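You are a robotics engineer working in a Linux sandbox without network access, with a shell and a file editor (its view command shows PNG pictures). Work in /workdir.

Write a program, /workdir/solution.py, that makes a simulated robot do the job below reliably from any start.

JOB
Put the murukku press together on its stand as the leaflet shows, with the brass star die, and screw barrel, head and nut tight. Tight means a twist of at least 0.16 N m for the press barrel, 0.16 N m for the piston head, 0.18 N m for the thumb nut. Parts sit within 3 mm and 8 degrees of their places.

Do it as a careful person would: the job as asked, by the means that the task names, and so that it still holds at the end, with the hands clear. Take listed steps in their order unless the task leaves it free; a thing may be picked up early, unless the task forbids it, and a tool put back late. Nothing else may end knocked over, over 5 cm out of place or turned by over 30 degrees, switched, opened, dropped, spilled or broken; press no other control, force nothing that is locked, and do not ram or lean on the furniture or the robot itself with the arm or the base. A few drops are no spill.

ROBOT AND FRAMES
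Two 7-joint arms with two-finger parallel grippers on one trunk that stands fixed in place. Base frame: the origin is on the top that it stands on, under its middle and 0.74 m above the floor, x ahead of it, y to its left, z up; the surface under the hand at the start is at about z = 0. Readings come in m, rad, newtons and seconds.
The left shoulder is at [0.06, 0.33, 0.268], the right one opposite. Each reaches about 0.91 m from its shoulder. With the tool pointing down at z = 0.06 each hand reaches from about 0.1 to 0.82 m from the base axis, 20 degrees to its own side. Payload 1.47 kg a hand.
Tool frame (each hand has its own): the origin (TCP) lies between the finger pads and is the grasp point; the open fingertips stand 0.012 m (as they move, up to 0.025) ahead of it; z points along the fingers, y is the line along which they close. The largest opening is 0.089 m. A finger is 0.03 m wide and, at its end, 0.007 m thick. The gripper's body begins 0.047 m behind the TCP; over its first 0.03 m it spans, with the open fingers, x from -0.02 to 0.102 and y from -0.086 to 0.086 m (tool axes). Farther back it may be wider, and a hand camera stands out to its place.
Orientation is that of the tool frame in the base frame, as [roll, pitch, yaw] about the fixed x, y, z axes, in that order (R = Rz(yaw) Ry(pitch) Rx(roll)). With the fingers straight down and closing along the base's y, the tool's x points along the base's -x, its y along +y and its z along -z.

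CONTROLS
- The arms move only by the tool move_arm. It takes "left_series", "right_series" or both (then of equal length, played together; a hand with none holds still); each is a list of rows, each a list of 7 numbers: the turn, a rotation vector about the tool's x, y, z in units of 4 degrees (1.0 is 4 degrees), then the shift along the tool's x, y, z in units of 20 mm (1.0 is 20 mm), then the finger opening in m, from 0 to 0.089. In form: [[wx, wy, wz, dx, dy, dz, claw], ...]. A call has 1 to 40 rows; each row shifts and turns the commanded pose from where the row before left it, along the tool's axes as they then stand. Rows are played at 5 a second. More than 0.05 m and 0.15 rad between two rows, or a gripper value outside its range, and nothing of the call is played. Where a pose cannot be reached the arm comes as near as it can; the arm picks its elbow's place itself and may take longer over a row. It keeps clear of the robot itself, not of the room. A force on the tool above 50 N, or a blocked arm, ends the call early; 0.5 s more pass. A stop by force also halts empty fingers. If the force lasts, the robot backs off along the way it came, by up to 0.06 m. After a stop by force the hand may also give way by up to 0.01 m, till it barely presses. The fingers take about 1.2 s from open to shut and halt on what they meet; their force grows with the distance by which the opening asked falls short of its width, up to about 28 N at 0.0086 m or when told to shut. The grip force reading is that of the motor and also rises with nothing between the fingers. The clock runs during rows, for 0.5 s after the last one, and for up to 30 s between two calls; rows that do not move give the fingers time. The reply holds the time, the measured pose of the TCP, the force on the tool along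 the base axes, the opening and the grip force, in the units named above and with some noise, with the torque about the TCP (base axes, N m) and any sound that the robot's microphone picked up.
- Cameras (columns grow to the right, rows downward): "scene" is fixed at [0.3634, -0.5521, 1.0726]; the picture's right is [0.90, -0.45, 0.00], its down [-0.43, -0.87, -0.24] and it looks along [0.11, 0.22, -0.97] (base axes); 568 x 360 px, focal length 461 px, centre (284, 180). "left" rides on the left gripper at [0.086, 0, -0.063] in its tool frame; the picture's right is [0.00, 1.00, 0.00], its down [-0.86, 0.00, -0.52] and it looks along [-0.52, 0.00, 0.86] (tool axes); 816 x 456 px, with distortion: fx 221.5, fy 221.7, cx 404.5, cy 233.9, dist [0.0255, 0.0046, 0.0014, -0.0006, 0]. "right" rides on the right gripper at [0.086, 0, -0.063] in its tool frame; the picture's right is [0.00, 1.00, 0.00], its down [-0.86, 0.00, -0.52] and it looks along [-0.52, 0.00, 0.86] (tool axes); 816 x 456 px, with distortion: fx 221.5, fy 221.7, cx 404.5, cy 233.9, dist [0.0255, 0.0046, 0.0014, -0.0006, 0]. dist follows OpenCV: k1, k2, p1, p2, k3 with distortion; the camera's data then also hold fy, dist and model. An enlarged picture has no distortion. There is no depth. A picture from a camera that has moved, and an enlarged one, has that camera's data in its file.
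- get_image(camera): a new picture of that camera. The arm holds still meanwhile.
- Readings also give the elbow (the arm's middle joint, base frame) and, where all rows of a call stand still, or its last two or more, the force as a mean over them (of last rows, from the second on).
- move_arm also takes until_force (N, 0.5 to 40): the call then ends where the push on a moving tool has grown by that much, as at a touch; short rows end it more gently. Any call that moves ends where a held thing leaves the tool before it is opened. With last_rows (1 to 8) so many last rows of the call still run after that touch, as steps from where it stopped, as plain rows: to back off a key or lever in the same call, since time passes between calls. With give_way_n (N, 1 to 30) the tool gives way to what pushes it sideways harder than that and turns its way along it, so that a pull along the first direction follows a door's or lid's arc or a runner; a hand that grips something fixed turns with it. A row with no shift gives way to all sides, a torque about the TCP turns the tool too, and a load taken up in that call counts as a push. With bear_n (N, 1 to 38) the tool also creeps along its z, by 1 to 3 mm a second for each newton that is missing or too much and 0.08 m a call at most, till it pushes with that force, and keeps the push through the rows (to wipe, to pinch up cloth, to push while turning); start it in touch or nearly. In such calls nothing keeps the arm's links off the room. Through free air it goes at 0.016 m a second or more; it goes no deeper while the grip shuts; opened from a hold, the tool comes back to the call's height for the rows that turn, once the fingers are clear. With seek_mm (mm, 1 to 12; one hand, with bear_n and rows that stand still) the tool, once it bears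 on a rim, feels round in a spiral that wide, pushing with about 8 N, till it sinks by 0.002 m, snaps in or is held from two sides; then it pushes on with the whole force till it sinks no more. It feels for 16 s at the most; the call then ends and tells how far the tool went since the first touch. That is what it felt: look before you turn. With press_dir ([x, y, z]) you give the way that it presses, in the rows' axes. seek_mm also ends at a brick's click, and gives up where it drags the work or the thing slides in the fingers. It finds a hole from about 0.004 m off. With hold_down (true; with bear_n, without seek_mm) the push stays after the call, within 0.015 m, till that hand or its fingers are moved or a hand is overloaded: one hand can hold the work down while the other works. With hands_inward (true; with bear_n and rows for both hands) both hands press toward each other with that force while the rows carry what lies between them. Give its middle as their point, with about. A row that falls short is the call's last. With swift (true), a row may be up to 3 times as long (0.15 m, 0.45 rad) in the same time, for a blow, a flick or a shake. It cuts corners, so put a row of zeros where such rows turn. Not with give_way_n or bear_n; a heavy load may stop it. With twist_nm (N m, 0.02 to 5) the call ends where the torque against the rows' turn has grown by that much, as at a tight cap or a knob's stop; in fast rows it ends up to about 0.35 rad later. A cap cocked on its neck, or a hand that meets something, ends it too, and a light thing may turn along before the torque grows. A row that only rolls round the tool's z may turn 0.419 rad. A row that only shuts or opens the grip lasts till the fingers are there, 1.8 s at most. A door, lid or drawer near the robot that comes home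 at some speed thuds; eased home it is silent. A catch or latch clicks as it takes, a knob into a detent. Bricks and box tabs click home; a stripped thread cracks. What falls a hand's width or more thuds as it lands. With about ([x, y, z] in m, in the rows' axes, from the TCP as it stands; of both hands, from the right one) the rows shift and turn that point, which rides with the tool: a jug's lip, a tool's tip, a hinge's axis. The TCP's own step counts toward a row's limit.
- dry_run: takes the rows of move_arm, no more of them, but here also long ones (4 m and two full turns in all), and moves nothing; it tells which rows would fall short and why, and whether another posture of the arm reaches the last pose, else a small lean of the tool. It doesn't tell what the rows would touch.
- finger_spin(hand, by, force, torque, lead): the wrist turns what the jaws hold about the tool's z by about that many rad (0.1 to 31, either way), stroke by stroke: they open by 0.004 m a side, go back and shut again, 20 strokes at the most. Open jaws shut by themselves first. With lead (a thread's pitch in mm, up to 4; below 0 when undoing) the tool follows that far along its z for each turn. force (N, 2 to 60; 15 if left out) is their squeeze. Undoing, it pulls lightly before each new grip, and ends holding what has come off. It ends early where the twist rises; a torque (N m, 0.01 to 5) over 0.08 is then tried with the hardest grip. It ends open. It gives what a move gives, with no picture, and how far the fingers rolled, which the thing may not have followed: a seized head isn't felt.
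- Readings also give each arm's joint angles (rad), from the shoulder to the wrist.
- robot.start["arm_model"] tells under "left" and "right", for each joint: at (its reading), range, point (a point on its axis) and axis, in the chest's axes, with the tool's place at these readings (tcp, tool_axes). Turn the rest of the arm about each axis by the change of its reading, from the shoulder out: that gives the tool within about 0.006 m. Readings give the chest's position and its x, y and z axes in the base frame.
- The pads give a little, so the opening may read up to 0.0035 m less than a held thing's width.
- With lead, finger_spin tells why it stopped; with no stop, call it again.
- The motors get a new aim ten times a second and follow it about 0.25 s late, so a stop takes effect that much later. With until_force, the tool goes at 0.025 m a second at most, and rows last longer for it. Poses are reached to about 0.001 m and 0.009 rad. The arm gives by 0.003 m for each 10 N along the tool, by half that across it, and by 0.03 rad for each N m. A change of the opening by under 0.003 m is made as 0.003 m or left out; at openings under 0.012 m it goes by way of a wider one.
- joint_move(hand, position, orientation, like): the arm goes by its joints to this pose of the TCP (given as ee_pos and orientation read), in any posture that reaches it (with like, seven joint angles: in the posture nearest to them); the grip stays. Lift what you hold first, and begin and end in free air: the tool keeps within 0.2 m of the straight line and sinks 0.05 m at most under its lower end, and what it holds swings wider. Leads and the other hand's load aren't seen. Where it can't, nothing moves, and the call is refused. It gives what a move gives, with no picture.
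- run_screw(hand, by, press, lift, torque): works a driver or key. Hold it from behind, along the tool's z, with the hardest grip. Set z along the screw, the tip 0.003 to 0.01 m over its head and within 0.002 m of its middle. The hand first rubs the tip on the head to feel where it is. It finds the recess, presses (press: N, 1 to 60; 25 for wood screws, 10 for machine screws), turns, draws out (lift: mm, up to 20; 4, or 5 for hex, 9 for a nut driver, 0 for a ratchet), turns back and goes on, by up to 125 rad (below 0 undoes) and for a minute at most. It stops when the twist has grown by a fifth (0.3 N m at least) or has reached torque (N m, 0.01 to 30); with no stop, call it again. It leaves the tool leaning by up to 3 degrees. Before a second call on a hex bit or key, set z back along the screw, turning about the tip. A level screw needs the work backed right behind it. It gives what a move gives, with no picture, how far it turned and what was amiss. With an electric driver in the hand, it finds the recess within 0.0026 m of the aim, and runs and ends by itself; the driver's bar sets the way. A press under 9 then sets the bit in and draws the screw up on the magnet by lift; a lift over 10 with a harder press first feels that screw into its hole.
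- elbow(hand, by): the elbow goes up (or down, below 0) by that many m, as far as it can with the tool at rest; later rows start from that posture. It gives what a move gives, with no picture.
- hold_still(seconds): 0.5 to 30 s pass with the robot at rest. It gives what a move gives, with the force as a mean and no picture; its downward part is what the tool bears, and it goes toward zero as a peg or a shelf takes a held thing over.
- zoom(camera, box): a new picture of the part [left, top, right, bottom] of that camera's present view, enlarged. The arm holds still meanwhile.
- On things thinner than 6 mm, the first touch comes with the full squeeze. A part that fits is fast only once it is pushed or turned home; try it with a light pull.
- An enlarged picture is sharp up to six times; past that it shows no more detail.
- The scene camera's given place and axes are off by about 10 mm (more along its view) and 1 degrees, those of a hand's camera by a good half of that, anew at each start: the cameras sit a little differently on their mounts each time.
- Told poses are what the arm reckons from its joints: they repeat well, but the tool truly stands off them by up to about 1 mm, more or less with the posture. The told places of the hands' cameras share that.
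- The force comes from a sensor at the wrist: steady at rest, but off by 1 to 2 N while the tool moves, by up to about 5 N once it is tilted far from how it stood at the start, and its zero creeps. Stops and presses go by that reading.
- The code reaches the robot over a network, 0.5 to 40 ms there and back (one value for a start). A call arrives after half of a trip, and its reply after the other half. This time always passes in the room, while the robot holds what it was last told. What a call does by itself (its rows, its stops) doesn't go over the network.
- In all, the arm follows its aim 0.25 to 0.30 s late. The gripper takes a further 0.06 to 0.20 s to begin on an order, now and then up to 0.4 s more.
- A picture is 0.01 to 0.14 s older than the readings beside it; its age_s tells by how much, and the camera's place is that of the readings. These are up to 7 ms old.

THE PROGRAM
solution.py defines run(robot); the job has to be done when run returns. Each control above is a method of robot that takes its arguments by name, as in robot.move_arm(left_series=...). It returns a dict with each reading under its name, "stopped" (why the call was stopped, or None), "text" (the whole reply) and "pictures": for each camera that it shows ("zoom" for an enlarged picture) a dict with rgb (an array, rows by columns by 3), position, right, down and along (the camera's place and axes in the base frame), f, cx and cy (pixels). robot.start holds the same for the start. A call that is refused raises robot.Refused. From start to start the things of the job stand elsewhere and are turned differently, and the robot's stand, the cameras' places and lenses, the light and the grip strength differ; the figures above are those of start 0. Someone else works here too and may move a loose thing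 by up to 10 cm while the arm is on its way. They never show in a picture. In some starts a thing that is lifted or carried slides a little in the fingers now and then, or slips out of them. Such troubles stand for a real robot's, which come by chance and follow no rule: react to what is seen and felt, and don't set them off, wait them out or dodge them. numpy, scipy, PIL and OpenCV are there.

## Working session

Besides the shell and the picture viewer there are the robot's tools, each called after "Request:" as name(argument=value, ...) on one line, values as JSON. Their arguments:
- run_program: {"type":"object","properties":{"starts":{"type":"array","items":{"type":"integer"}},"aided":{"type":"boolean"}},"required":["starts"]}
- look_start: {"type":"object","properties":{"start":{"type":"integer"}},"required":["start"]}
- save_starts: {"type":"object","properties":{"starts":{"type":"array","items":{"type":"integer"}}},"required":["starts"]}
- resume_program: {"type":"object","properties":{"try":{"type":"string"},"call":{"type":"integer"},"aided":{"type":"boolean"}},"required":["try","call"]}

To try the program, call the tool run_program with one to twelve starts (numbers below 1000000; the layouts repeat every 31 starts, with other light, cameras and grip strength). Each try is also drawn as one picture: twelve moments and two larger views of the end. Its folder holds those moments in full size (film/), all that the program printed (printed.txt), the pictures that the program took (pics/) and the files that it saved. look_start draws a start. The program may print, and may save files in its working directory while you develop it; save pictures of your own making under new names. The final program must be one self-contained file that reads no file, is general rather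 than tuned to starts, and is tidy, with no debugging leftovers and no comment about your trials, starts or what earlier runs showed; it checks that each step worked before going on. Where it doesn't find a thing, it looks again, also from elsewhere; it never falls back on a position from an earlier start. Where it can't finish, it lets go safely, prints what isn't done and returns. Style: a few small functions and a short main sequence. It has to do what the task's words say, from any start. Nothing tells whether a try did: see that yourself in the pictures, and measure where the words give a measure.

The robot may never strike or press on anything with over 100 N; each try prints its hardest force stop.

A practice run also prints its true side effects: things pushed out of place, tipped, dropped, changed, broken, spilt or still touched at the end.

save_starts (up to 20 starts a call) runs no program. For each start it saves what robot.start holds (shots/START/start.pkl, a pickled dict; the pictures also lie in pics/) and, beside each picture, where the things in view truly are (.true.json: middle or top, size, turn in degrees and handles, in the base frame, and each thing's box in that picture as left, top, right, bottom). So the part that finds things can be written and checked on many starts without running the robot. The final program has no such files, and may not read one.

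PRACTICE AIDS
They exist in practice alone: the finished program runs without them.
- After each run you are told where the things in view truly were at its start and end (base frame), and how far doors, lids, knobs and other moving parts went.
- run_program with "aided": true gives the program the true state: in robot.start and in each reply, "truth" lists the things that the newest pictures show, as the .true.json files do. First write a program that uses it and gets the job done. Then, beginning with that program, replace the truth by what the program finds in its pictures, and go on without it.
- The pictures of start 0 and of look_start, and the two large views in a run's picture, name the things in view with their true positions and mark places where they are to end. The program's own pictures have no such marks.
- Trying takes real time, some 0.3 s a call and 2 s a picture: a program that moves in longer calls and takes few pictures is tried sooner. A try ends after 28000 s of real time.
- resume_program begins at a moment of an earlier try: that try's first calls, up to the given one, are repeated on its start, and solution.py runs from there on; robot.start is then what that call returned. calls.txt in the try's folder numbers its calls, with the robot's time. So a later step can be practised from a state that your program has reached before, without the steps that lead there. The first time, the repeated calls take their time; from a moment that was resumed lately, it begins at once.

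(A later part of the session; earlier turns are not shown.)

```bash
cd /workdir; cat dev/src/d_fit.py dev/src/e_arm.py
```

```text
# ---------------------------------------------------------------- fitting outlines to pictures

def trace(view, corners, spacing):
    """Points along the outline of a convex piece: in space, in the picture, their outward normals, the polygon."""
    pixels, depth = view.project(corners)
    order = hull_order(pixels)
    polygon, ahead = pixels[order], np.roll(order, -1)
    edges = pixels[ahead] - polygon
    lengths = np.linalg.norm(edges, axis=1) + 1e-9
    ends = np.cumsum(lengths)
    count = int(np.clip(ends[-1] * depth.mean() / view.f / spacing, 12, 150))
    along = (np.arange(count) + 0.5) * ends[-1] / count
    edge = np.searchsorted(ends, along)
    share = (1 - (ends[edge] - along) / lengths[edge])[:, None]
    points = corners[order[edge]] * (1 - share) + corners[ahead[edge]] * share
    normals = np.c_[edges[edge, 1], -edges[edge, 0]] / lengths[edge, None]
    return points, view.project(points)[0], normals, polygon


def outline(view, thing, frame, others=()):
    """The visible outline of a thing, piece by piece: colour, points, pixels, normals."""
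    traced = [(colour, *trace(view, apply(frame, corners), 1.5 * MM)) for colour, corners in thing.pieces]
    margin = 1.0 * MM * view.f / view.project(frame[:3, 3])[1]
    covers = [polygon for *_, polygon in traced] + list(others)
    result = []
    for index, (colour, points, pixels, normals, _) in enumerate(traced):
        if colour in thing.colours:
            free = np.ones(len(points), bool)
            for other, polygon in enumerate(covers):
                if other != index:
                    free &= in_polygon(pixels, polygon) < -margin
            result.append((colour, points[free], pixels[free], normals[free]))
    rims = [trace(view, apply(frame, corners), 1.5 * MM) for corners in thing.hole]
    for points, pixels, normals, own in rims:
        free = np.ones(len(points), bool)
        for *_, polygon in rims:
            free &= (polygon is own) | (in_polygon(pixels, polygon) > 0)
        for polygon in others:
            free &= in_polygon(pixels, polygon) < -margin
        result.append((thing.pieces[0][0], points[free], pixels[free], -normals[free]))
    return [piece for piece in result if len(piece[1])]


def find_edges(view, colour, pixels, normals, reach):
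    """Where along each normal the colour ends, in pixels, and how clearly; NaN where that is hidden."""
    step = max(0.6, reach / 8)
    offsets = step * np.arange(-11, 12)
    profile = view.sample(colour, pixels[:, None] + offsets[:, None] * normals[:, None])
    hidden = np.isnan(profile[:, 8:15]).any(1)
    drop = np.nan_to_num(profile[:, :-1] - profile[:, 1:])
    where = (offsets[1:] + offsets[:-1]) / 2
    window = np.ones(5)
    strength = ndimage.convolve1d(drop, window, mode="constant")
    best = np.argmax(strength * np.exp(-0.5 * (where / (8 * step)) ** 2), 1)
    near = np.maximum(drop, 0) * (np.abs(np.arange(len(where)) - best[:, None]) <= 3)
    found = (near * where).sum(1) / (near.sum(1) + 1e-6)
    return found, np.where(hidden, np.nan, np.clip(strength[np.arange(len(best)), best], 0, 1))


def edge_terms(view, thing, frame, others, reach):
    """Misses of the outline in m, their clearness, and their slopes for the thing's and the camera's motion."""
    camera, terms = view.camera, []
    for colour, points, pixels, normals in outline(view, thing, frame, others):
        local = apply(inverse(camera), points)
        scale = np.maximum(local[:, 2], 0.004) / view.f
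        miss, clear = find_edges(view, colour, pixels, normals, reach / scale.mean())
        slope = np.c_[normals, -(normals * (pixels - view.middle) / view.f).sum(1)]
        world = slope @ camera[:3, :3].T
        terms.append(np.c_[miss * scale, clear, scale, world, np.cross(points - frame[:3, 3], world),
                           -slope, -np.cross(local, slope)])
    terms = np.vstack(terms) if terms else np.zeros((0, 15))
    return terms[~np.isnan(terms[:, 1])]


def silhouettes(view, things):
    polygons = []
    for thing in things:
        for _, corners in thing.pieces:
            pixels = view.project(apply(thing.pose, corners))[0]
            polygons.append(pixels[hull_order(pixels)])
    return polygons


def nudge(frame, step):
    return pose(frame[:3, 3] + step[:3], turn(step[3:]) @ frame[:3, :3])


LOOSE = np.array([0.02, 0.02, 0.02, 0.5, 0.5, 0.5])
RESTING = np.array([0.02, 0.02, 1e-6, 1e-5, 1e-5, 0.5])
GRIPPED = np.array([0.005, 0.002, 0.005, 0.01, 0.15, 0.01])
COARSE_TO_FINE = MM * np.array([10, 8, 5, 3, 2, 1.5, 1.5])


def solve_step(terms, slopes, reach, prior, moved):
    """A robust least-squares step that shrinks the misses, held back by the prior's spreads."""
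    miss, clear, pixel = terms[:, 0], terms[:, 1], terms[:, 2]
    spread, step = np.maximum(reach / 3, pixel), np.zeros(len(prior))
    for _ in range(3):
        weight = clear ** 2 / (spread ** 2 + (miss - slopes @ step) ** 2) / 10
        step = np.linalg.solve(slopes.T * weight @ slopes + np.diag(prior ** -2.0),
                               slopes.T @ (weight * miss) - moved / prior ** 2)
    return step, float(np.mean((clear > 0.35) & (np.abs(miss - slopes @ step) < 1.0 * MM + pixel)))


def change(start, frame):
    return np.r_[frame[:3, 3] - start[:3, 3], turn_vector(frame[:3, :3] @ start[:3, :3].T)]


def fit(thing, start, views, freedom=LOOSE, reaches=COARSE_TO_FINE, others=(), axes=np.eye(3)):
    """The pose near start at which the thing's outline matches the pictures, and the share of it that does.

    The freedom tells how far it may shift along the axes and turn about them.
    """
    frame, match, basis = start, 0.0, np.kron(np.eye(2), axes)
    covers = [silhouettes(view, others) for view in views]
    for reach in reaches:
        terms = np.vstack([edge_terms(view, thing, frame, cover, reach) for view, cover in zip(views, covers)]
                          + [np.zeros((0, 15))])
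        if len(terms) < 12:
            return frame, 0.0
        step, match = solve_step(terms, terms[:, 3:9] @ basis, reach, freedom, change(start, frame) @ basis)
        frame = nudge(frame, basis @ step)
    return frame, match


def fit_mounting(eye, stand, views, others):
    """Learns a camera's mounting error, and the stand's place, from pictures of the stand from many sides."""
    start, match = stand.pose, 0.0
    prior = np.r_[RESTING, [0.008] * 3, [0.015] * 3]
    for reach in np.r_[0.02, 0.02, COARSE_TO_FINE]:
        terms = np.vstack([edge_terms(view, stand, stand.pose, silhouettes(view, others), reach) for view in views])
        moved = np.r_[change(start, stand.pose), change(np.eye(4), eye.error)]
        step, match = solve_step(terms, terms[:, 3:], reach, prior, moved)
        stand.pose = nudge(stand.pose, step[:6])
        eye.error = eye.error @ pose(step[6:9], turn(step[9:]))
    return match


# ---------------------------------------------------------------- the arms

OPEN, SHUT = 0.089, 0.0
JOINT_MARGINS = np.array([0.3, 0.3, 0.3, 0.1, 0.3, 0.3, 0.3])


def finger_tip(width):
    """How far the fingertips stand ahead of the TCP at this opening."""
    return math.sqrt(0.055 ** 2 - (width / 2 - 0.009) ** 2) - 0.0298


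def gripper_boxes(width):
    """The gripper at this opening as boxes in the tool frame: lowest and highest corners."""
    half, tip = width / 2, finger_tip(width)
    finger = [((-0.015, half, tip - 0.015), (0.015, half + 0.0075, tip)),
              ((-0.016, half, tip - 0.040), (0.016, half + 0.014, tip - 0.015)),
              ((-0.016, half, tip - 0.062), (0.016, half + 0.036, tip - 0.036))]
    mirrored = [((low[0], -high[1], low[2]), (high[0], -low[1], high[2])) for low, high in finger]
    body = [((-0.020, -half - 0.042, -0.095), (0.020, half + 0.042, -0.047)),
            ((-0.030, -0.058, -0.100), (0.030, 0.058, -0.060)),
            ((-0.042, -0.062, -0.170), (0.042, 0.062, -0.090)),
            ((0.068, -0.018, -0.100), (0.110, 0.018, -0.047)),
            ((0.035, -0.012, -0.135), (0.080, 0.012, -0.070)),
            ((-0.058, -0.022, -0.180), (-0.030, 0.022, -0.068)),
            ((-0.046, -0.046, -0.310), (0.046, 0.046, -0.170))]
    return np.array(finger + mirrored + body)


def gripper_corners(width):
    return [box(*limits.T) for limits in gripper_boxes(width)]


class Chain:
    """The joints of one arm. Its methods take many postures or poses at once."""

    def __init__(self, model, chest):
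        self.zero, self.limits = np.array(model["at"]), np.array(model["range"])
        self.pivots = apply(chest, model["point"])
        self.axes = np.array([chest[:3, :3] @ unit(axis) for axis in model["axis"]])
        self.tool = chest @ pose(model["tcp"], Rotation.from_matrix(np.transpose(model["tool_axes"])).as_matrix())
        self.shoulder = self.pivots[0]

    def forward(self, joints):
        """The tool's poses, and the places and axes of the joints."""
        frames, pivots, axes = np.tile(np.eye(4), (len(joints), 1, 1)), [], []
        for pivot, axis, angles in zip(self.pivots, self.axes, (joints - self.zero).T):
            pivots.append(frames[:, :3, :3] @ pivot + frames[:, :3, 3])
            axes.append(frames[:, :3, :3] @ axis)
            step = np.tile(np.eye(4), (len(joints), 1, 1))
            step[:, :3, :3] = Rotation.from_rotvec(angles[:, None] * axis).as_matrix()
            step[:, :3, 3] = pivot - step[:, :3, :3] @ pivot
            frames = frames @ step
        return frames @ self.tool, np.stack(pivots, 1), np.stack(axes, 1)

    def solve(self, goals):
        """The postures with the elbow up that reach these poses, and how far each keeps from the arm's limits."""
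        joints = np.tile([0.0, 0.3, 0.0, 1.3, 0.0, 1.0, 0.0], (len(goals), 1))
        wrists = goals[:, :3, 3] - 0.27 * goals[:, :3, 2] - self.shoulder
        ahead = bearing(self.forward(joints[:1])[0][0, :3, 3] - self.shoulder)
        joints[:, 0] = np.sign(self.axes[0, 2]) * wrap(np.arctan2(wrists[:, 1], wrists[:, 0]) - ahead)
        frames, _, axes = self.forward(joints)
        twist = Rotation.from_matrix(goals[:, :3, :3] @ frames[:, :3, :3].transpose(0, 2, 1)).as_quat()
        joints[:, 6] = wrap(2 * np.arctan2((twist[:, :3] * axes[:, 6]).sum(1), twist[:, 3]))
        for _ in range(25):
            frames, pivots, axes = self.forward(joints)
            turns = Rotation.from_matrix(goals[:, :3, :3] @ frames[:, :3, :3].transpose(0, 2, 1)).as_rotvec()
            miss = np.c_[goals[:, :3, 3] - frames[:, :3, 3], 0.2 * turns]
            slopes = np.concatenate([np.cross(axes, frames[:, None, :3, 3] - pivots), 0.2 * axes], 2)
            weighted = slopes * np.array([1, 1, 0.2, 1, 0.5, 1, 1])[:, None]
            damped = slopes.transpose(0, 2, 1) @ weighted + 2e-4 * np.eye(6)
            step = (weighted @ np.linalg.solve(damped, miss[..., None]))[..., 0]
            joints += step / np.maximum(1, np.abs(step).max(1) / 0.4)[:, None]
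        joints[:, 6] = wrap(joints[:, 6])
        room = (np.minimum(joints - self.limits[:, 0], self.limits[:, 1] - joints) - JOINT_MARGINS).min(1)
        room = np.minimum(room, 20 * (0.635 - np.linalg.norm(pivots[:, 5] - self.shoulder, axis=1)))
        return joints, np.where(np.linalg.norm(miss, axis=1) < 1 * MM, room, -1.0)

    def bodies(self, goals):
        """For each tool pose, points along the upper arm, the forearm and the wrist, and the room left to the joints."""
        goals = np.array(goals)
        joints, room = self.solve(goals)
        pivots, hands = self.forward(joints)[1], goals[:, :3, 3] - 0.05 * goals[:, :3, 2]
        links = ((pivots[:, 1], pivots[:, 3]), (pivots[:, 3], pivots[:, 5]), (hands - 0.25 * goals[:, :3, 2], hands))
        return np.concatenate([np.linspace(*ends, 6, axis=1) for ends in links], 1), room


class Arm:
    """One arm with its gripper and camera. It tracks the commanded pose (aim), to which the rows add.

    Its posts are where it may wait while the other arm works; its load is the thing that it carries.
    """

    def __init__(self, robot, side):
        self.robot, self.side, self.lens = robot, side, robot.start["pictures"][side]
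        chest = pose(robot.start["chest position"], np.transpose(robot.start["chest axes"]))
        self.chain = Chain(robot.start["arm_model"][side], chest)
        self.read(robot.start)
        self.aim, self.claw, self.eye = self.pose, OPEN, Eye(self.lens)
        self.mount = inverse(self.pose) @ View(self.lens, self.eye).told
        self.load = self.grasp = None
        self.outward = bearing(self.pose[:3, 3] - self.chain.shoulder)
        self.posts, self.steadying = [], False

    def drawn_in(self, angle):
        """A pose high up and near the shoulder, this far round from where the hand stood at first."""
        place = self.chain.shoulder * (1, 1, 0) + 0.25 * level(self.outward + angle) + 0.55 * Z
        return from_above(place, self.outward + angle + math.pi)

    @property
    def waiting(self):
        return any(gap(self.pose, post) < 0.02 for post in self.posts)

    def read(self, reply):
        reading = {key[len(self.side) + 1:]: value for key, value in reply.items() if key.startswith(self.side)}
        self.pose = pose(reading["ee_pos"], Rotation.from_euler("xyz", reading["orientation"]).as_matrix())
        self.joints, self.width = np.array(reading["joint angles"]), reading["gripper_width"]
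        return reply

    def rows(self, goals, stride=0.04, angle=0.13):
        rows, frame = [], self.aim
        for goal in goals:
            shift, spin = goal[:3, 3] - frame[:3, 3], turn_vector(frame[:3, :3].T @ goal[:3, :3])
            count = max(1, math.ceil(max(np.linalg.norm(shift) / stride, np.linalg.norm(spin) / angle)))
            for index in range(count):
                axes = frame[:3, :3] @ turn(spin * index / count)
                row = [*np.degrees(spin / count) / 4, *axes.T @ shift / count / 0.02, self.claw]
                rows.append([float(number) for number in row])
            frame = goal
        return rows

    def play(self, rows, **options):
        return self.read(self.robot.move_arm(**{self.side + "_series": rows}, **options))

    def off(self, frame):
        """How far the tool is from a pose, counting a radian as 0.1 m."""
        miss = change(self.pose, frame)
        return np.linalg.norm(miss[:3]) + 0.1 * np.linalg.norm(miss[3:])

    def move(self, *goals, stride=0.04, **options):
        """Goes through the poses; tells why it was stopped, if it was."""
        rows = self.rows(goals, stride)
        for first in range(0, len(rows), 40):
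            stopped = self.play(rows[first:first + 40], **options)["stopped"]
            if stopped:
                self.aim = self.pose
                return stopped
        self.aim = goals[-1]
        return None

    def go(self, *goals, stride=0.04):
        """Goes through free air, and makes sure that it has arrived."""
        for _ in range(3):
            stopped = self.move(*goals, stride=stride)
            if stopped:
                raise Trouble(f"the {self.side} arm was stopped: {stopped}")
            miss = self.off(goals[-1])
            if miss < 2 * MM:
                return
            self.aim, goals = self.pose, goals[-1:]
            if miss > 0.04:
                break
        if miss > 4 * MM:
            raise Trouble(f"the {self.side} arm fell short")

    def can_go(self, goals):
        rows = self.rows(goals, stride=0.3, angle=1.0)
        return "would fall short" not in self.robot.dry_run(**{self.side + "_series": rows})["text"]

    def roll(self, angle, step=0.41, wait=0, **options):
        """Turns about the tool's z, clockwise as seen from behind; tells whether a twist has stopped it."""
        count = math.ceil(abs(angle) / step)
        still = [0.0] * 6 + [self.claw]
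        turning = [0.0, 0.0, math.degrees(angle / max(count, 1)) / 4, 0.0, 0.0, 0.0, self.claw]
        stopped = self.play(([still] * wait + [turning] * count)[:40], **options)["stopped"]
        self.aim = self.pose if options or stopped else self.aim @ pose(axes=turn(angle * Z))
        if stopped and "torque" not in stopped:
            raise Trouble(f"the {self.side} hand was stopped: {stopped}")
        return bool(stopped)

    def grip(self, claw):
        self.claw = float(np.clip(claw, SHUT, OPEN))
        self.play(self.rows([self.aim]))

    def shut_on(self, width):
        """Shuts the fingers; tells whether they hold something of this width."""
        self.grip(SHUT)
        return self.holds(width)

    def holds(self, width):
        return -4.5 * MM < self.width - width < 2 * MM

    def feel(self, goal, force=4.0, stride=MM):
        """Creeps toward a pose; tells whether it has touched something."""
        stopped = self.move(goal, stride=stride, until_force=force)
        if stopped and "left the tool" in stopped:
            raise Trouble(f"the {self.side} hand has lost its load")
        return bool(stopped)

    def own_parts(self):
        return [apply(self.pose, 1.03 * corners) for corners in gripper_corners(self.width)[:7]]

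    def look(self):
        return View(self.robot.get_image(camera=self.side)["pictures"][self.side], self.eye, self.own_parts())

    def zoom(self, place, radius, between_fingers=False):
        """An enlarged view of the ball of this radius round a place."""
        height, width = self.lens["rgb"].shape[:2]
        local = apply(inverse(self.pose @ self.mount @ self.eye.error), place)
        middle = np.array([self.lens["cx"], self.lens["cy"]]) + self.lens["f"] * local[:2] / local[2]
        half = np.clip(self.lens["f"] * radius * np.linalg.norm(local) / local[2] ** 2, height / 12, height / 2)
        half = half * np.array([width / height, 1])
        middle = np.clip(middle, half, (width, height) - half)
        corners = [int(number) for number in (*(middle - half), *(middle + half))]
        picture = self.robot.zoom(camera=self.side, box=corners)["pictures"]["zoom"]
        return View(picture, self.eye, () if between_fingers else self.own_parts())
```

```bash
cd /workdir; cat dev/src/f_world.py dev/src/g_find.py
```

```text
# ---------------------------------------------------------------- the room and the ways through it

FAR = 0.04
MAST = [lathe((52, 0), (52, 90)), MM * box((-140, 85), (-28, 28), (80, 125)),
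        MM * np.vstack([box((-25, 25), (-22, 22), [120]), box((-250, -200), (-22, 22), [900])])]


class World:
    """All that is known of the workplace."""

    def __init__(self, robot):
        self.things = make_things()
        self.arms = [Arm(robot, side) for side in ("left", "right")]
        columns = [lathe((66, 0), (66, 300)) + arm.chain.shoulder * (1, 1, 0) for arm in self.arms]
        self.robot_skin = np.vstack([skin(corners, 0.012) for corners in MAST + columns])
        self.leaflet = Thing("leaflet", [("paper", LEAFLET)], spacing=0.012)
        self.boards = [Thing("board", [("board", corners)], spacing=4 * MM) for corners in BOARDS]
        self.walls, self.bare = np.zeros((0, 4)), np.zeros((0, 3))
        self.stack, self.gauged_by = [self.things["stand"]], None

    @property
    def axis(self):
        """Where the axis of the press meets the table."""
        return self.stack[-1].pose[:3, 3] * (1, 1, 0)

    def place_leaflet(self, frame):
        """The leaflet stands at the back wall; the bench is taken to end a little beyond the robot's work."""
        self.leaflet.pose = frame
        shoulders = apply(inverse(frame), [arm.chain.shoulder for arm in self.arms])[:, 0]
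        limits = [(-Y, 0.1), (-X, max(0.72, shoulders.max() + 0.15)), (X, max(0.72, 0.25 - shoulders.min()))]
        self.walls = np.array([[*inward, distance] for inward, distance in limits]) @ inverse(frame)
        for arm in self.arms:
            arm.posts = [arm.drawn_in(0)]
            for way in (0.45, -0.45):
                posts = (arm.drawn_in(way * count) for count in range(1, 4))
                arm.posts += itertools.takewhile(lambda post: self.has_room(arm, post), posts)

    def has_room(self, arm, post):
        bodies, room = arm.chain.bodies([post])
        hand = self.clearance([post], gripper_boxes(OPEN), self.robot_skin)
        return room[0] > 0 and self.inside_walls(bodies[0, 3:]).min() > 0.08 and hand >= FAR

    def other(self, arm):
        return self.arms[arm is self.arms[0]]

    def located(self, but=()):
        return [thing for thing in self.things.values() if thing.pose is not None and thing not in but]

    def obstacles(self, but=()):
        things = [apply(thing.pose, thing.skin)
                  for thing in self.located(but) + self.boards + [self.leaflet] if thing.pose is not None]
        hands = [apply(arm.pose, skin(corners, 0.008))
                 for arm in self.arms if arm.steadying for corners in gripper_corners(arm.width)]
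        return np.vstack([self.robot_skin] + things + hands)

    def inside_walls(self, points):
        return (points @ self.walls[:, :3].T + self.walls[:, 3]).min(-1, initial=1.0)

    def on_bench(self, places):
        """Those of the places that are not behind a wall, under the leaflet or in the robot."""
        outline = apply(self.leaflet.pose, LEAFLET)[:, :2]
        axes = cKDTree([(0, 0)] + [arm.chain.shoulder[:2] for arm in self.arms])
        return places[(self.inside_walls(places) > 0) & (axes.query(places[:, :2])[0] > 0.075)
                      & (in_polygon(places[:, :2], outline[hull_order(outline)]) < 0)]

    def clearance(self, frames, boxes, points, corners=None):
        """The least distance of the boxes, carried through these poses, to the points, the table and the walls."""
        if corners is None:
            corners = np.vstack([box(*limits.T) for limits in boxes])
        low, high, least = boxes[:, 0].min(0) - FAR, boxes[:, 1].max(0) + FAR, FAR
        for frame in frames:
            local, placed = apply(inverse(frame), points), apply(frame, corners)
            near = local[((local > low) & (local < high)).all(1)]
            least = min(least, box_distance(near, boxes), placed[:, 2].min(), self.inside_walls(placed).min() - 0.02)
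        return least

    def distances(self, arm, bodies):
        """How far each of these bodies of an arm keeps from the other arm at each place where that may wait."""
        other = self.other(arm)
        waiting = other.chain.bodies([other.pose] if other.steadying else other.posts)[0]
        return np.array([cKDTree(body).query(bodies)[0].min(1) for body in waiting])

    def reaches(self, arm, frames, ease=0.0):
        """For each tool pose, whether the arm gets there at ease, clear of walls, leaflet and the other arm."""
        bodies, room = arm.chain.bodies(frames)
        limbs = bodies[:, 3:12]
        clear = self.distances(arm, bodies).max(0) > (0.1 if self.other(arm).steadying else 0.14)
        clear &= self.inside_walls(limbs).min(1) > 0.08
        clear &= cKDTree(apply(self.leaflet.pose, self.leaflet.skin)).query(limbs)[0].min(1) > 0.08
        return clear & (room > ease)


def between(start, goal, stride=0.02):
    step = change(start, goal)
    count = max(1, math.ceil(max(np.linalg.norm(step[:3]) / stride, np.linalg.norm(step[3:]) / (6 * stride))))
    return [nudge(start, step * (index + 1) / count) for index in range(count)]


def routes(arm, goal):
    """Ways to the goal, the lowest first: up, across with the wrist turning the way that its joint allows, down."""
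    start, end = arm.aim, arm.chain.solve(goal[None])[0][0]
    count = 2 + int(max(np.abs(end - arm.joints).max() / 0.35, gap(start, goal) / 0.08))
    arc = arm.chain.forward(np.linspace(arm.joints, end, count))[0]
    line = np.linspace(start[:3, 3], goal[:3, 3], count)
    for height in (0.0, 0.1, 0.14, 0.18, 0.22, 0.27, 0.32, 0.38, 0.44):
        if height == 0 or height > line[:, 2].min():
            for bend in (0.0, 1.0, -1.0):
                places = line + bend * (arc[:, :3, 3] - line) * (1, 1, 0)
                places[:, 2] = np.maximum(places[:, 2], height)
                axes = [start[:3, :3], *arc[1:-1, :3, :3], goal[:3, :3]]
                yield [pose(*stop) for stop in zip(places, axes)] + [goal]


def route_is_free(world, arm, route, margin=0.015):
    frames = [frame for pair in zip([arm.aim] + route, route) for frame in between(*pair)]
    points = world.obstacles(but=[arm.load])
    bodies = [(np.eye(4), gripper_boxes(max(arm.width, arm.claw)), None)]
    if arm.load:
        bounds = np.array([(corners.min(0), corners.max(0)) for _, corners in arm.load.pieces])
        bodies.append((arm.grasp.hold, bounds, arm.load.corners))
    for offset, boxes, corners in bodies:
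        at_ends = world.clearance([arm.aim @ offset, route[-1] @ offset], boxes, points, corners)
        for frame in frames[::-1]:
            near_end = min(gap(frame, arm.aim), gap(frame, route[-1])) < 2 * margin
            needed = min(margin, at_ends - 2 * MM) if near_end else margin
            if world.clearance([frame @ offset], boxes, points, corners) < needed:
                return False
    return True


def go_by_free_route(world, arm, goal, onward=()):
    """Goes to a pose if there is a free way there, and on from there through the onward poses."""
    free = (route for route in routes(arm, goal) if route_is_free(world, arm, route))
    for route in itertools.islice(free, 7):
        if arm.can_go(route + list(onward)):
            arm.go(*route, stride=0.03 if arm.load else 0.045)
            return True
    return False


def make_way(world, arm, goal):
    """Sends the other arm to the post that leaves an arm the most room on its way."""
    other = world.other(arm)
    if not other.steadying:
        bodies = arm.chain.bodies(between(arm.aim, goal, 0.1))[0]
        room = np.minimum(world.distances(arm, bodies).min(1), 0.24)
        away = np.array([gap(other.pose, post) for post in other.posts])
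        for index in np.argsort(0.04 * (away > 0.02) + 0.02 * away - room):
            if away[index] < 0.02 or go_by_free_route(world, other, other.posts[index]):
                break


def try_travel(world, arm, goal, onward=()):
    make_way(world, arm, goal)
    return go_by_free_route(world, arm, goal, onward)


def travel(world, arm, goal):
    """Moves the hand, with what it holds, to a pose in free air."""
    if not try_travel(world, arm, goal):
        raise Trouble(f"no free way for the {arm.side} arm")


# ---------------------------------------------------------------- finding things in pictures

def spread(places, turns):
    """Every one of the turns at every one of the places."""
    frames = np.tile(np.eye(4), (len(places), len(turns), 1, 1))
    frames[..., :3, :3], frames[..., :3, 3] = turns, np.asarray(places)[:, None]
    return frames.reshape(-1, 4, 4)


def headings(step, end=360):
    return [turn(math.radians(angle) * Z) for angle in range(0, end, step)]


def grid(middle, half, step):
    line = np.arange(-half, half, step)
    return np.dstack([*np.meshgrid(line + middle[0], line + middle[1]), np.zeros((len(line),) * 2)]).reshape(-1, 3)


def agreement(views, marks, frames):
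    """For each pose, how well the pictures show the marks, each a colour, a weight and some points."""
    if len(frames) > 4000:
        return np.concatenate([agreement(views, marks, half) for half in np.array_split(frames, 2)])
    total = np.zeros(len(frames))
    for colour, weight, points in marks:
        placed = points @ frames[:, :3, :3].transpose(0, 2, 1) + frames[:, None, :3, 3]
        shown = np.array([view.shows(colour, placed) for view in views])
        counts = np.isfinite(shown).sum(0)
        total += weight * (np.nansum(shown, 0) / np.maximum(counts, 1) * np.minimum(1, counts / 2)).mean(1)
    return total


def best_place(views, marks, frames, step, angle):
    """The level pose, searched from those given, at which the pictures show the marks best, and how well."""
    scores = agreement(views, marks, frames)
    for scale in 0.6 ** np.arange(1, 7):
        turns = [turn(math.radians(sign * scale * angle) * Z) for sign in (-1, 0, 1)]
        nudges = spread(scale * step * box((-1, 0, 1), (-1, 0, 1), [0]), turns)
        frames = (frames[np.argsort(-scores)[:12], None] @ nudges).reshape(-1, 4, 4)
        scores = agreement(views, marks, frames)
    return frames[scores.argmax()], scores.max()


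def circle(radius, x=0.0, y=0.0, count=8):
    return np.array([(x, y, 0) + radius * level(2 * math.pi * index / count) for index in range(count)])


def leaflet_marks():
    """The leaflet's brown drawings, the paper round them and along its rim, and the table before it."""
    face = pose(-0.0965 * Y, turn(math.radians(62) * X))
    drawings = [(-148, 212, 22, 44), (-102, 25, 17, 30), (94, 41, 26, 41)]
    brown = np.vstack([circle(inner, x, y) for x, y, inner, _ in drawings])
    paper = np.vstack([circle(outer, x, y, 2) for x, y, _, outer in drawings]
                      + [box(range(-200, 201, 50), [7], [0]), box((-204, 204), (40, 90, 140), [0])])
    table = np.vstack([box(range(-200, 201, 50), [-106], [0]), box((-222, 222), [-90], [0])])
    return [("wood", 0.4, apply(face, MM * brown)), ("paper", 0.3, apply(face, MM * paper)), ("table", 0.3, MM * table)]


def find_leaflet(views):
    frames = spread(grid((0, 0), 1.0, 0.025), headings(8))
    distance = np.linalg.norm(frames[:, :3, 3], axis=1)
    facing = (frames[:, :3, 1] * frames[:, :3, 3]).sum(1) > 0.4 * distance
    ahead = (frames[:, 0, 3] > 0) & (distance > 0.3) & (distance < 1.0)
    return best_place(views, leaflet_marks(), frames[facing & ahead], 0.025, 8)


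def stand_marks():
    on_top, around = circle(0.048, count=24) + 0.022 * Z, circle(0.074, count=24) + 0.011 * Z
    return [("wood", 1.0, on_top), ("wood", -1.0, around)]


def rim(half, beyond, height):
    """Points that run round a rectangle, this far outside it."""
    (x, y), along = half + beyond, np.linspace(-0.9, 0.9, 7)
    return np.vstack([box(x * along, (-y, y), [height]), box((-x, x), y * along, [height])])


def find_board(board, views, middle, others):
    """The pose of a board near a place, and how well the pictures show it there."""
    inside, outside = rim(board.corners.max(0)[:2], -0.008, board.height), rim(board.corners.max(0)[:2], 0.012, 0)
    marks = [("board", 0.5, inside), ("table", -0.5, inside), ("table", 0.5, outside), ("board", -0.5, outside)]
    frame, score = best_place(views, marks, spread(grid(middle, 0.2, 0.016), headings(6, 180)), 0.016, 6)
    return fit(board, frame, views, RESTING, others=others)[0], score


def resting(thing, angle):
    """The pose of a thing that lies at this angle with its middle above the origin."""
    axes = turn(math.radians(angle) * X)
    return pose(-((thing.corners - thing.middle) @ axes[2]).min() * Z, axes) @ pose(-thing.middle)


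def marks_of(thing, frame):
    """Points that show the colours of a thing in this pose, seen from above, and points round it that do not."""
    pieces = [(colour, apply(frame, corners)) for colour, corners in thing.pieces if colour in thing.colours]
    points = np.random.default_rng(0).uniform(-1, 1, (4000, 2)) * (thing.radius + 0.012)
    depths = np.array([in_polygon(points, corners[hull_order(corners[:, :2]), :2]) for _, corners in pieces])
    if thing.hole and abs(frame[2, 2]) > 0.9:
        depths = np.minimum(depths, np.linalg.norm(points, axis=1) - thing.hole[0][:, 0].max())
    nearest, depth = depths.argmax(0), depths.max(0)
    points = np.c_[points, np.array([corners[:, 2].mean() for _, corners in pieces])[nearest]]
    colours = np.array([colour for colour, _ in pieces])[nearest]
    inside, outside = np.flatnonzero(depth > 2 * MM)[:30], np.flatnonzero(np.abs(depth + 0.008) < 0.003)[:30]
    return [(thing.colours[0], -1.0, points[outside])] + [
        (colour, np.mean(colours[inside] == colour), points[inside][colours[inside] == colour])
        for colour in set(colours[inside])]


def proposals(thing, views, places, others):
    """Poses, at some of the places, at which the pictures show something like the thing."""
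    patch = [(thing.colours[0], 1.0, np.zeros((1, 3)))]
    coloured = np.max([agreement(views, patch, spread(places + z * Z, [np.eye(3)])) for z in (0.003, 0.022)], 0) > 0.45
    taken = [apply(other.pose, other.skin)[:, :2] for other in others]
    free = cKDTree(np.vstack(taken + [[(9, 9)]])).query(places[:, :2])[0] > 4 * MM
    near = cKDTree(np.vstack([places[coloured & free], 9 * Z])).query(places)[0] < 0.7 * thing.radius
    places, found = np.vstack([places[near & free] + z * Z for z in LEVELS]), []
    for angle in thing.rests if len(places) else ():
        frame = resting(thing, angle)
        is_round = angle % 180 == 0 and thing.name != "crank"
        frames = spread(places, headings(360 if is_round else 20))
        scores = agreement(views, marks_of(thing, frame), frames)
        for _ in range(3):
            best = frames[scores.argmax()]
            found.append((scores.max(), best @ frame))
            alike = (np.linalg.norm(frames[:, :2, 3] - best[:2, 3], axis=1) < thing.radius / 2)
            scores[alike & (frames[:, :3, 0] @ best[:3, 0] > 0)] = -1
    least = max([0.25] + [0.6 * score for score, _ in found])
    return [frame for score, frame in found if score >= least]


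def settle(thing, start, views, others):
    """The pose near start that matches the pictures, put level where the thing stands flat, and its match."""
    place = apply(start, thing.middle)
    views = sorted((view for view in views if view.covers(place)), key=lambda view: np.linalg.norm(view.camera[:3, 3] - place))[:4]
    others = [other for other in others if np.linalg.norm(other.centre - place) < other.radius + thing.radius + 0.06]
    frame, match = fit(thing, start, views, others=others)
    upright = swing(frame[:3, 2], np.sign(frame[2, 2]) * Z) @ frame[:3, :3]
    flat = pose(apply(frame, thing.middle), upright) @ pose(-thing.middle)
    low = apply(flat, thing.corners)[:, 2].min()
    drop = min((height - low for height in LEVELS), key=abs)
    if abs(frame[2, 2]) > (0.85 if thing.thin else 0.95) and (abs(drop) < 5 * MM or len(views) == 1):
        flat, flat_match = fit(thing, shifted(flat, drop * Z), views, RESTING, COARSE_TO_FINE[2:], others)
        if flat_match > match - (0.25 if thing.thin else 0.12) or abs(frame[2, 2]) > 0.995:
            return flat, max(match, flat_match)
    return frame, match
```

```bash
cd /workdir; cat dev/src/h_look.py dev/src/i_grasp.py
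```

```text
# ---------------------------------------------------------------- looking round

YAWS = np.radians(np.arange(0, 360, 15))
GOOD_MATCH = 0.5


def viewpoints(world, arm, place, height):
    """Poses from which an arm's camera sees a place, with their wrist angles, lines of sight and costs."""
    backs = np.repeat((0.0, 0.05, 0.1, 0.15, 0.22), len(YAWS))
    frames = np.array([from_above(place * (1, 1, 0) + height * Z - back * level(yaw), yaw)
                       for back, yaw in zip(backs, itertools.cycle(YAWS))])
    points, hand = world.obstacles(), gripper_boxes(OPEN)
    fine = [reached and world.clearance([frame], hand, points) > 0.02
            for frame, reached in zip(frames, world.reaches(arm, frames))]
    sights = (frames[fine] @ arm.mount)[:, :3, 3] - place
    wrists = arm.chain.solve(frames)[0][fine, 6]
    return frames[fine], wrists, sights / np.linalg.norm(sights, axis=1)[:, None], 4 * backs[fine]


def best_viewer(world, place, height):
    """The arm that sees a place best from two sides, preferring one that is at work and near the bench's middle."""
    def cost(arm):
        _, _, sights, costs = viewpoints(world, arm, place, height)
        pairs = costs + costs[:, None] - 2 * np.minimum(np.linalg.norm(sights - sights[:, None], axis=2), 0.8)
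        aside = np.linalg.norm((apply(world.leaflet.pose, -0.28 * Y) - arm.chain.shoulder)[:2]) > 0.62
        return pairs.min(initial=9.0) + 0.9 * aside + 0.15 * (arm.waiting)
    return min(world.arms, key=cost)


def look_round(world, arm, place, radius, heights):
    """Enlarged views of a place, one from each height, from sides as different as they can be."""
    views, earlier = [], []
    arm.claw = OPEN
    for height in heights:
        frames, wrists, sights, costs = viewpoints(world, arm, place, height)
        turning = np.abs(wrists - arm.joints[6])
        if earlier:
            costs = costs + 0.03 * turning - 2 * np.minimum(cKDTree(earlier).query(sights)[0], 0.8)
        elif len(costs):
            costs = costs + 0.1 * turning - 2 * np.minimum(np.linalg.norm(sights - sights[:, None], axis=2)
                                                          - costs / 2, 0.8).max(1)
        for index in np.argsort(costs)[:8]:
            if try_travel(world, arm, frames[index]):
                views.append(arm.zoom(place, radius))
                earlier.append(sights[index])
                break
    return views


def neighbours(world, thing):
    """The things that may hide part of a thing, or pass for it."""
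    return world.located(but=[thing] if "wood" in thing.colours else [thing, world.stack[0]])


def identify(world, thing, views, middle, half):
    """Looks for a thing in the pictures, within a square; notes its pose and tells whether it was found."""
    others, places = neighbours(world, thing), world.on_bench(grid(middle, half, thing.radius / 5))
    best = GOOD_MATCH
    for start in proposals(thing, views, places, others):
        frame, match = settle(thing, start, views, others)
        centre = apply(frame, thing.middle)
        match -= 0.15 * sum(np.linalg.norm(centre - place) < 0.015 for place in thing.missed_at)
        match -= 0.3 * ramp(np.linalg.norm(centre - middle), 0.45, 0.7)
        if match > best and sum(view.covers(centre) for view in views) > 1:
            thing.pose, best = frame, match
    return best > GOOD_MATCH


def calibrate(world, arm):
    """Learns how an arm's camera sits on its mount, unless that is known."""
    if not arm.eye.calibrated:
        stand, low = world.stack[0], max(0.14, max(part.top for part in world.stack) + 0.06)
        views = look_round(world, arm, stand.centre, 0.1, low + np.array([0.1, 0, 0.08, 0]))
        frame = stand.pose
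        if len(views) < 3 or fit_mounting(arm.eye, stand, views, world.located(but=[stand])) < 0.6:
            arm.eye.error, stand.pose = np.eye(4), frame
            raise Trouble(f"the {arm.side} camera has no clear view of the stand")
        arm.eye.calibrated = True


def stations(world):
    """Places that cover the bench: first the row along the leaflet, then the next one, then the rest."""
    rows = [(x, y, 0) for y in (-0.24, -0.5) for x in (-0.39, -0.13, 0.13, 0.39)]
    rest = [(x, y, 0) for y in (0, -0.24, -0.5) for x in (-0.62, 0.62)] + [(x, 0, 0) for x in (-0.36, 0.36)]
    return apply(world.leaflet.pose, rows + rest)


def view_station(world, place):
    return look_round(world, best_viewer(world, place, 0.27), place, 0.19, (0.27, 0.27))


def nearest_first(places, near):
    return places[np.argsort(np.linalg.norm(places - near, axis=1))]


def search(world, thing):
    """Looks for a thing where it was last missed, then all over the bench."""
    places = stations(world)
    if thing.missed_at:
        places = [thing.missed_at[-1] * (1, 1, 0), *nearest_first(places, thing.missed_at[-1])]
    for place in places:
        if identify(world, thing, view_station(world, place), place, 0.22):
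            return
    thing.missed_at = thing.missed_at[-1:]
    raise Trouble(f"the {thing.name} is nowhere in sight")


def close_views(world, arm, place, radius, top):
    calibrate(world, arm)
    return look_round(world, arm, place, radius + 0.025, [max(0.14, top + 0.07)] * 2)


def inspect(world, arm, thing):
    """Measures a thing's pose from close by; tells whether it is still about where it was."""
    views = close_views(world, arm, thing.centre, thing.radius, thing.top)
    if not views:
        return False
    frame, match = settle(thing, thing.pose, views, neighbours(world, thing))
    if match > 0.6:
        thing.pose = frame
    elif not identify(world, thing, views, thing.centre, 0.06):
        thing.lose()
    return thing.pose is not None


def spot_stand(world, views, middle, half):
    """Looks for the stand in the pictures and puts it, with what is on it, where it is seen."""
    stand = world.stack[0]
    frame, score = best_place(views, stand_marks(), spread(grid(middle, half, 0.02), [np.eye(3)]), 0.02, 0)
    if score > 0.55:
        for part in world.stack[1:]:
            part.pose = shifted(part.pose, frame[:3, 3] - stand.pose[:3, 3])
        stand.pose = frame
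    return score > 0.55


def fit_stack(world, views):
    """The place of the stand and that of the axis of the round parts on it, as the pictures show them, or None."""
    stand, parts = world.stack[0], [part for part in world.stack[1:] if part.name in ("ring", "barrel", "head")]
    frame, match = fit(stand, stand.pose, views, RESTING, others=world.located(but=[stand]))
    axis, axis_match = frame, match
    if parts:
        pieces = [(colour, np.maximum(corners + part.pose[2, 3] * Z, (-1, -1, stand.height)))
                  for part in parts for colour, corners in part.pieces]
        start = pose(world.axis + frame[:3, 3] - stand.pose[:3, 3])
        axis, axis_match = fit(Thing("press", pieces, spacing=1), start, views, RESTING, COARSE_TO_FINE[2:],
                               world.located(but=[stand, world.things["star die"], *parts]))
    return (frame[:3, 3], axis[:3, 3]) if min(match, axis_match) > 0.45 and gap(frame, axis) < 5 * MM else None


def gauge_stack(world, arm):
    """Measures where the press stands, as this arm sees it; searches for it if it has been moved."""
    crank = world.things["crank"]
    for _ in range(2):
        top, around = max(part.top for part in world.stack), world.axis
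        views = close_views(world, arm, around + top / 2 * Z, 0.055 + top / 4, top)
        if crank in world.stack:
            crank.pose = best_place(views, marks_of(crank, np.eye(4)), spread([crank.pose[:3, 3]], headings(10)), 0, 10)[0]
        if found := fit_stack(world, views):
            for part in world.stack:
                part.pose[:2, 3] = found[part is not world.stack[0]][:2]
            world.gauged_by = arm
            return
        places = [around, *nearest_first(stations(world), around)[:4]]
        if not any(spot_stand(world, view_station(world, place), place, 0.2) for place in places):
            break
    raise Trouble("the stand is not in clear sight")


def get_bearings(world, robot):
    """Finds the leaflet, and with it the bench and the walls, and draws both hands up and back."""
    scene = robot.start["pictures"]["scene"]
    views = [View(scene, Eye(scene))] + [View(arm.lens, arm.eye, arm.own_parts()) for arm in world.arms]
    for swivel in (0.8, 1.6, None):
        frame, score = find_leaflet(views)
        if score > 0.5:
            world.place_leaflet(frame)
            for arm in world.arms:
                arm.go(pose(arm.posts[0][:3, 3], arm.aim[:3, :3]))
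            return
        for arm in world.arms if swivel else ():
            arm.go(shifted(arm.aim, 0.03 * Z))
            arm.go(arm.aim @ pose(axes=turn(-math.copysign(swivel, arm.joints[6]) * Z)))
            views = views[-4:] + [arm.look()]
    raise Trouble("the leaflet is not in sight")


def map_table(world, views):
    """Finds the two boards, and the bare parts of the table."""
    middles = apply(world.leaflet.pose, [(-0.3, -0.24, 0), (0.3, -0.24, 0)])
    found = [[find_board(board, views, middle, world.located()) for middle in middles] for board in world.boards]
    crossed = found[0][1][1] + found[1][0][1] > found[0][0][1] + found[1][1][1] + 0.1
    world.boards[0].pose, world.boards[1].pose = found[0][int(crossed)][0], found[1][1 - crossed][0]
    places = grid(middles.mean(0), 0.7, 0.01)
    table = np.nan_to_num([view.shows("table", places) for view in views]).max(0) > 0.5
    side = round(len(places) ** 0.5)
    table = ndimage.binary_erosion(ndimage.binary_closing(table.reshape(side, side)), iterations=3)
    world.bare = world.on_bench(places[table.ravel()])


def survey(world):
    """Maps the bench: the stand, the boards, the bare table and whatever parts are in sight."""
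    middle, views = apply(world.leaflet.pose, -0.26 * Y), []
    for row in np.split(stations(world)[:8], 2):
        views += [view for place in row for view in view_station(world, place)]
        if spot_stand(world, views, middle, 0.5):
            break
    else:
        raise Trouble("the stand is not in sight")
    for arm in sorted(world.arms, key=lambda arm: arm.waiting):
        if any(view.eye is arm.eye for view in views):
            calibrate(world, arm)
    nearby = spread(grid(world.leaflet.pose[:3, 3], 0.03, 0.01), [world.leaflet.pose[:3, :3]])
    frame, score = best_place(views, leaflet_marks(), nearby, 0.01, 3)
    if score > 0.5:
        world.leaflet.pose = frame
    for thing in world.things.values():
        if thing.pose is None:
            identify(world, thing, views, middle, 0.7)
    map_table(world, views)


# ---------------------------------------------------------------- taking things up and setting them down

STANDOFF = 0.07


class Grasp:
    """A way to hold a thing: the tool's pose, the thing's pose in the tool frame, and the width at the pads.

    In a grazing grasp the fingertips slide over whatever a thin thing lies on.
    """

    def __init__(self, tool, hold, width, cost, grazing=False):
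        self.tool, self.hold, self.width, self.cost, self.grazing = tool, hold, width, cost, grazing
        self.opening = min(OPEN, width + (0.008 if grazing else 0.014))


def backed(frame, distance):
    return shifted(frame, -distance * frame[:3, 2])


def slant(tool):
    """The angle between the fingers and straight down."""
    return math.acos(np.clip(-tool[2, 2], -1, 1))


def best_first(options, costs, extra):
    """The options in the order of their costs plus an extra cost that takes long to reckon; None rules one out."""
    heap = [(cost, index, False) for index, cost in enumerate(costs)]
    heapq.heapify(heap)
    while heap:
        cost, index, complete = heapq.heappop(heap)
        if complete:
            yield cost, options[index]
        elif (more := extra(options[index])) is not None:
            heapq.heappush(heap, (cost + more, index, True))


def unlike(options, tool_of, count):
    """The first few of the options whose tool poses differ well from those before them."""
    earlier = []
    for _, option in options:
        steps = [change(tool, tool_of(option)) for tool in earlier]
        if all(np.linalg.norm(step[:3]) > 0.04 or np.linalg.norm(step[3:]) > 0.33 for step in steps):
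            earlier.append(tool_of(option))
            yield option
            if len(earlier) == count:
                return


def all_grasps(thing, direct):
    """Grasps across the thing's waists. A direct one can put it onto the press as it is."""
    waists, pitches = thing.waists, range(-180, 180, 10)
    if direct:
        waists, pitches = waists[:1], range(-30, 31, 5) if thing.thin else [0]
    for frame, (x, z, width, depth), yaw, pitch in itertools.product(thing.like_poses(), waists, YAWS, pitches):
        axes = turn(yaw * Z) @ turn(math.radians(pitch) * Y) @ DOWN
        up = frame[2, :3] @ axes
        if up[2] > -0.45 or direct and tilt_of(frame) > 6:
            continue
        for deep, aside in itertools.product((1.0, 0.7), (0.0, 0.008) if abs(up[0]) > 0.1 else (0.0,)):
            tool = pose((x, 0, z) + axes @ (math.copysign(aside, up[0]), 0, deep * depth - finger_tip(width)), axes)
            cost = slant(frame @ tool) ** 2 + slant(tool) ** 2 + 3 * up[1] ** 2 + (1 - deep) + 15 * aside
            if apply(frame @ tool, box((-0.015, 0.015), [0], [finger_tip(width)]))[:, 2].min() > MM:
                yield Grasp(frame @ tool, inverse(tool), width, cost)
        if thing.thin and pitch == 0 and tilt_of(frame) < 6:
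            tool = pose(-finger_tip(width) * axes[:, 2], axes)
            yield Grasp(frame @ tool, inverse(tool), width, 1.5, grazing=True)


def fits_round(thing, grasp):
    """Whether the hand touches the thing with its pads alone."""
    return box_distance(apply(grasp.hold, thing.skin), gripper_boxes(grasp.width + 1.5 * MM)) > 0.4 * MM


def room_at(world, tool, grasp, points):
    """The hand's clearance as it comes to this pose or leaves it."""
    way = [backed(tool, distance) for distance in (0, 0.02, 0.045, STANDOFF)]
    return min(world.clearance(way, gripper_boxes(grasp.opening), points),
               world.clearance(way[:1], gripper_boxes(grasp.width), points))


def reachable(world, arm, tools, ease=0.0):
    return world.reaches(arm, tools, ease) & world.reaches(arm, [backed(tool, STANDOFF) for tool in tools], ease)


def stances(thing, grasp):
    """The tool's poses that set a thing on the table at the origin, each with the thing's lean; upright first."""
    tool = inverse(grasp.hold)
    hand = np.vstack(gripper_corners(grasp.width))
    for lean in np.radians((0, 15, -15, 30, -30, 90, -90, 100, -100) if thing.height < 0.05 else [0]):
        axes = turn(lean * tool[:3, 1])
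        stance = pose(-(thing.corners @ axes[2]).min() * Z, axes) @ tool
        if slant(stance) < 1.2 and apply(stance, hand)[:, 2].min() > (0.8 * MM if not thing.thin else -0.02):
            yield abs(lean), stance


def grasps_for(world, arm, thing, direct):
    """The grasps that an arm can take, with their costs, the best first."""
    points = world.obstacles(but=[thing])
    points = points[np.linalg.norm(points - thing.centre, axis=1) < 0.42]
    grasps = list(all_grasps(thing, direct))
    if grasps:
        grasps = list(itertools.compress(grasps, reachable(world, arm, [grasp.tool for grasp in grasps])))

    def extra(grasp):
        lean = 0.0 if direct else next(stances(thing, grasp), [None])[0]
        if lean is not None and fits_round(thing, grasp):
            room = room_at(world, backed(grasp.tool, 0.004 * grasp.grazing), grasp, points)
            outward = grasp.tool[:3, 0] @ unit(grasp.tool[:3, 3] - arm.chain.shoulder)
            if room > MM:
                return 3 * lean + 0.4 * ramp(-room, -6 * MM, 0) + 0.05 * (1 - outward)
        return None
    return best_first(grasps, [grasp.cost for grasp in grasps], extra)


def last_look(world, arm, thing):
    """Makes sure, just before the fingers go down, that a thing is where it was measured."""
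    view = arm.zoom(thing.centre, thing.radius + 0.025)
    frame, match = fit(thing, thing.pose, [view], RESTING, others=neighbours(world, thing))
    if match < 0.4 or np.linalg.norm(apply(frame, thing.middle) - thing.centre) > 3.5 * MM:
        raise Trouble(f"the {thing.name} has been moved")


def pick(world, arm, thing, direct):
    """Takes a thing up; tells whether the arm could get at it."""
    for grasp in unlike(grasps_for(world, arm, thing, direct), lambda grasp: grasp.tool, 8):
        arm.claw, lifted = grasp.opening, shifted(grasp.tool, 0.04 * Z)
        if try_travel(world, arm, backed(grasp.tool, STANDOFF), [grasp.tool, lifted]):
            break
    else:
        return False
    last_look(world, arm, thing)
    arm.go(backed(grasp.tool, 0.04))
    bumped = arm.feel(backed(grasp.tool, 0.005 * grasp.grazing), 6, 3 * MM)
    if grasp.grazing and not bumped:
        arm.feel(backed(grasp.tool, -0.005), 2, 0.5 * MM)
    if bumped or not arm.shut_on(grasp.width):
        arm.grip(grasp.opening)
        arm.go(backed(arm.aim, STANDOFF), stride=0.015)
        raise Trouble(f"the fingers have missed the {thing.name}")
    arm.load, arm.grasp = thing, grasp
    arm.go(lifted, stride=0.01)
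    return True


def look_in_hand(arm):
    """Notes it if the load has slid or swung in the fingers by more than a picture could mistake."""
    thing, grasp = arm.load, arm.grasp
    thing.pose = arm.pose @ grasp.hold
    if "brass" not in thing.colours:
        return
    views, pads = [arm.zoom(thing.centre, thing.radius + 0.015, True)], pose((finger_tip(grasp.width) - 0.006) * Z)
    best, best_match = thing.pose, 0.5
    for angle in (0, 0.3, -0.3, 0.6, -0.6):
        start = arm.pose @ pads @ pose(axes=turn(angle * Y)) @ inverse(pads) @ grasp.hold
        frame, match = fit(thing, start, views, GRIPPED, axes=arm.pose[:3, :3])
        if match > best_match:
            best, best_match = frame, match + 0.1
        if best_match > 0.85:
            break
    hold = inverse(arm.pose) @ best
    slide = apply(hold, thing.middle) - apply(grasp.hold, thing.middle)
    if np.linalg.norm(slide[::2]) > 4.5 * MM or np.linalg.norm(change(grasp.hold, hold)[3:]) > 0.1:
        grasp.hold = shifted(hold, -slide[1] * Y)


def let_go(arm):
    thing, arm.load = arm.load, None
    thing.pose = arm.pose @ arm.grasp.hold
    arm.grip(arm.grasp.opening)
    arm.go(backed(arm.aim, STANDOFF), stride=0.015)


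def free_spots(world, thing):
    """Bare places with room round them, and their costs: best within easy reach of an arm that works at the stand."""
    room = cKDTree(world.obstacles(but=[thing])[:, :2]).query(world.bare[:, :2])[0]
    spread_out = np.linalg.norm(thing.corners[:, :2], axis=1).max()
    costs = (np.linalg.norm(world.bare - thing.centre, axis=1) + np.linalg.norm(world.bare - world.axis, axis=1)
             + 8 * np.maximum(0.11 - room, 0))
    reach = [np.linalg.norm((world.bare - arm.chain.shoulder)[:, :2], axis=1) for arm in builders(world)]
    costs += 15 * np.maximum(np.abs(np.array(reach) - 0.45) - 0.15, 0).min(0)
    chosen = []
    for index in np.argsort(costs):
        apart = all(np.linalg.norm(world.bare[index] - spot) > 0.05 for spot, _ in chosen)
        if apart and room[index] > spread_out + 0.02 and len(chosen) < 20:
            chosen.append((world.bare[index], costs[index]))
    return chosen


def put_down(world, arm):
    """Sets the load on a bare spot, as upright as the grip allows."""
    thing, grasp, points = arm.load, arm.grasp, world.obstacles(but=[arm.load])
    ends = [(pose(spot, turn(yaw * Z)) @ stance, cost + 3 * lean, index)
            for index, (lean, stance) in enumerate(itertools.islice(stances(thing, grasp), 2))
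            for spot, cost in free_spots(world, thing) for yaw in YAWS[::2]]
    ends = list(itertools.compress(ends, reachable(world, arm, [end[0] for end in ends]))) if ends else []

    def extra(end):
        room = room_at(world, shifted(end[0], 0.012 * Z), grasp, points)
        turning = np.linalg.norm(change(arm.aim, end[0])[3:])
        return 0.1 * turning + ramp(-room, -0.012, 0) if room > 6 * MM else None
    for tool, *_ in unlike(best_first(ends, [end[1] for end in ends], extra), lambda end: end[0], 12):
        if try_travel(world, arm, shifted(tool, 0.04 * Z), [tool, backed(tool, STANDOFF)]):
            break
    else:
        raise Trouble(f"no room to put the {thing.name} down")
    frame = tool @ grasp.hold
    look_in_hand(arm)
    tool = frame @ inverse(grasp.hold)
    arm.go(shifted(tool, 0.035 * Z))
    arm.feel(shifted(tool, -0.012 * Z), 3, 1.5 * MM)
    let_go(arm)
```

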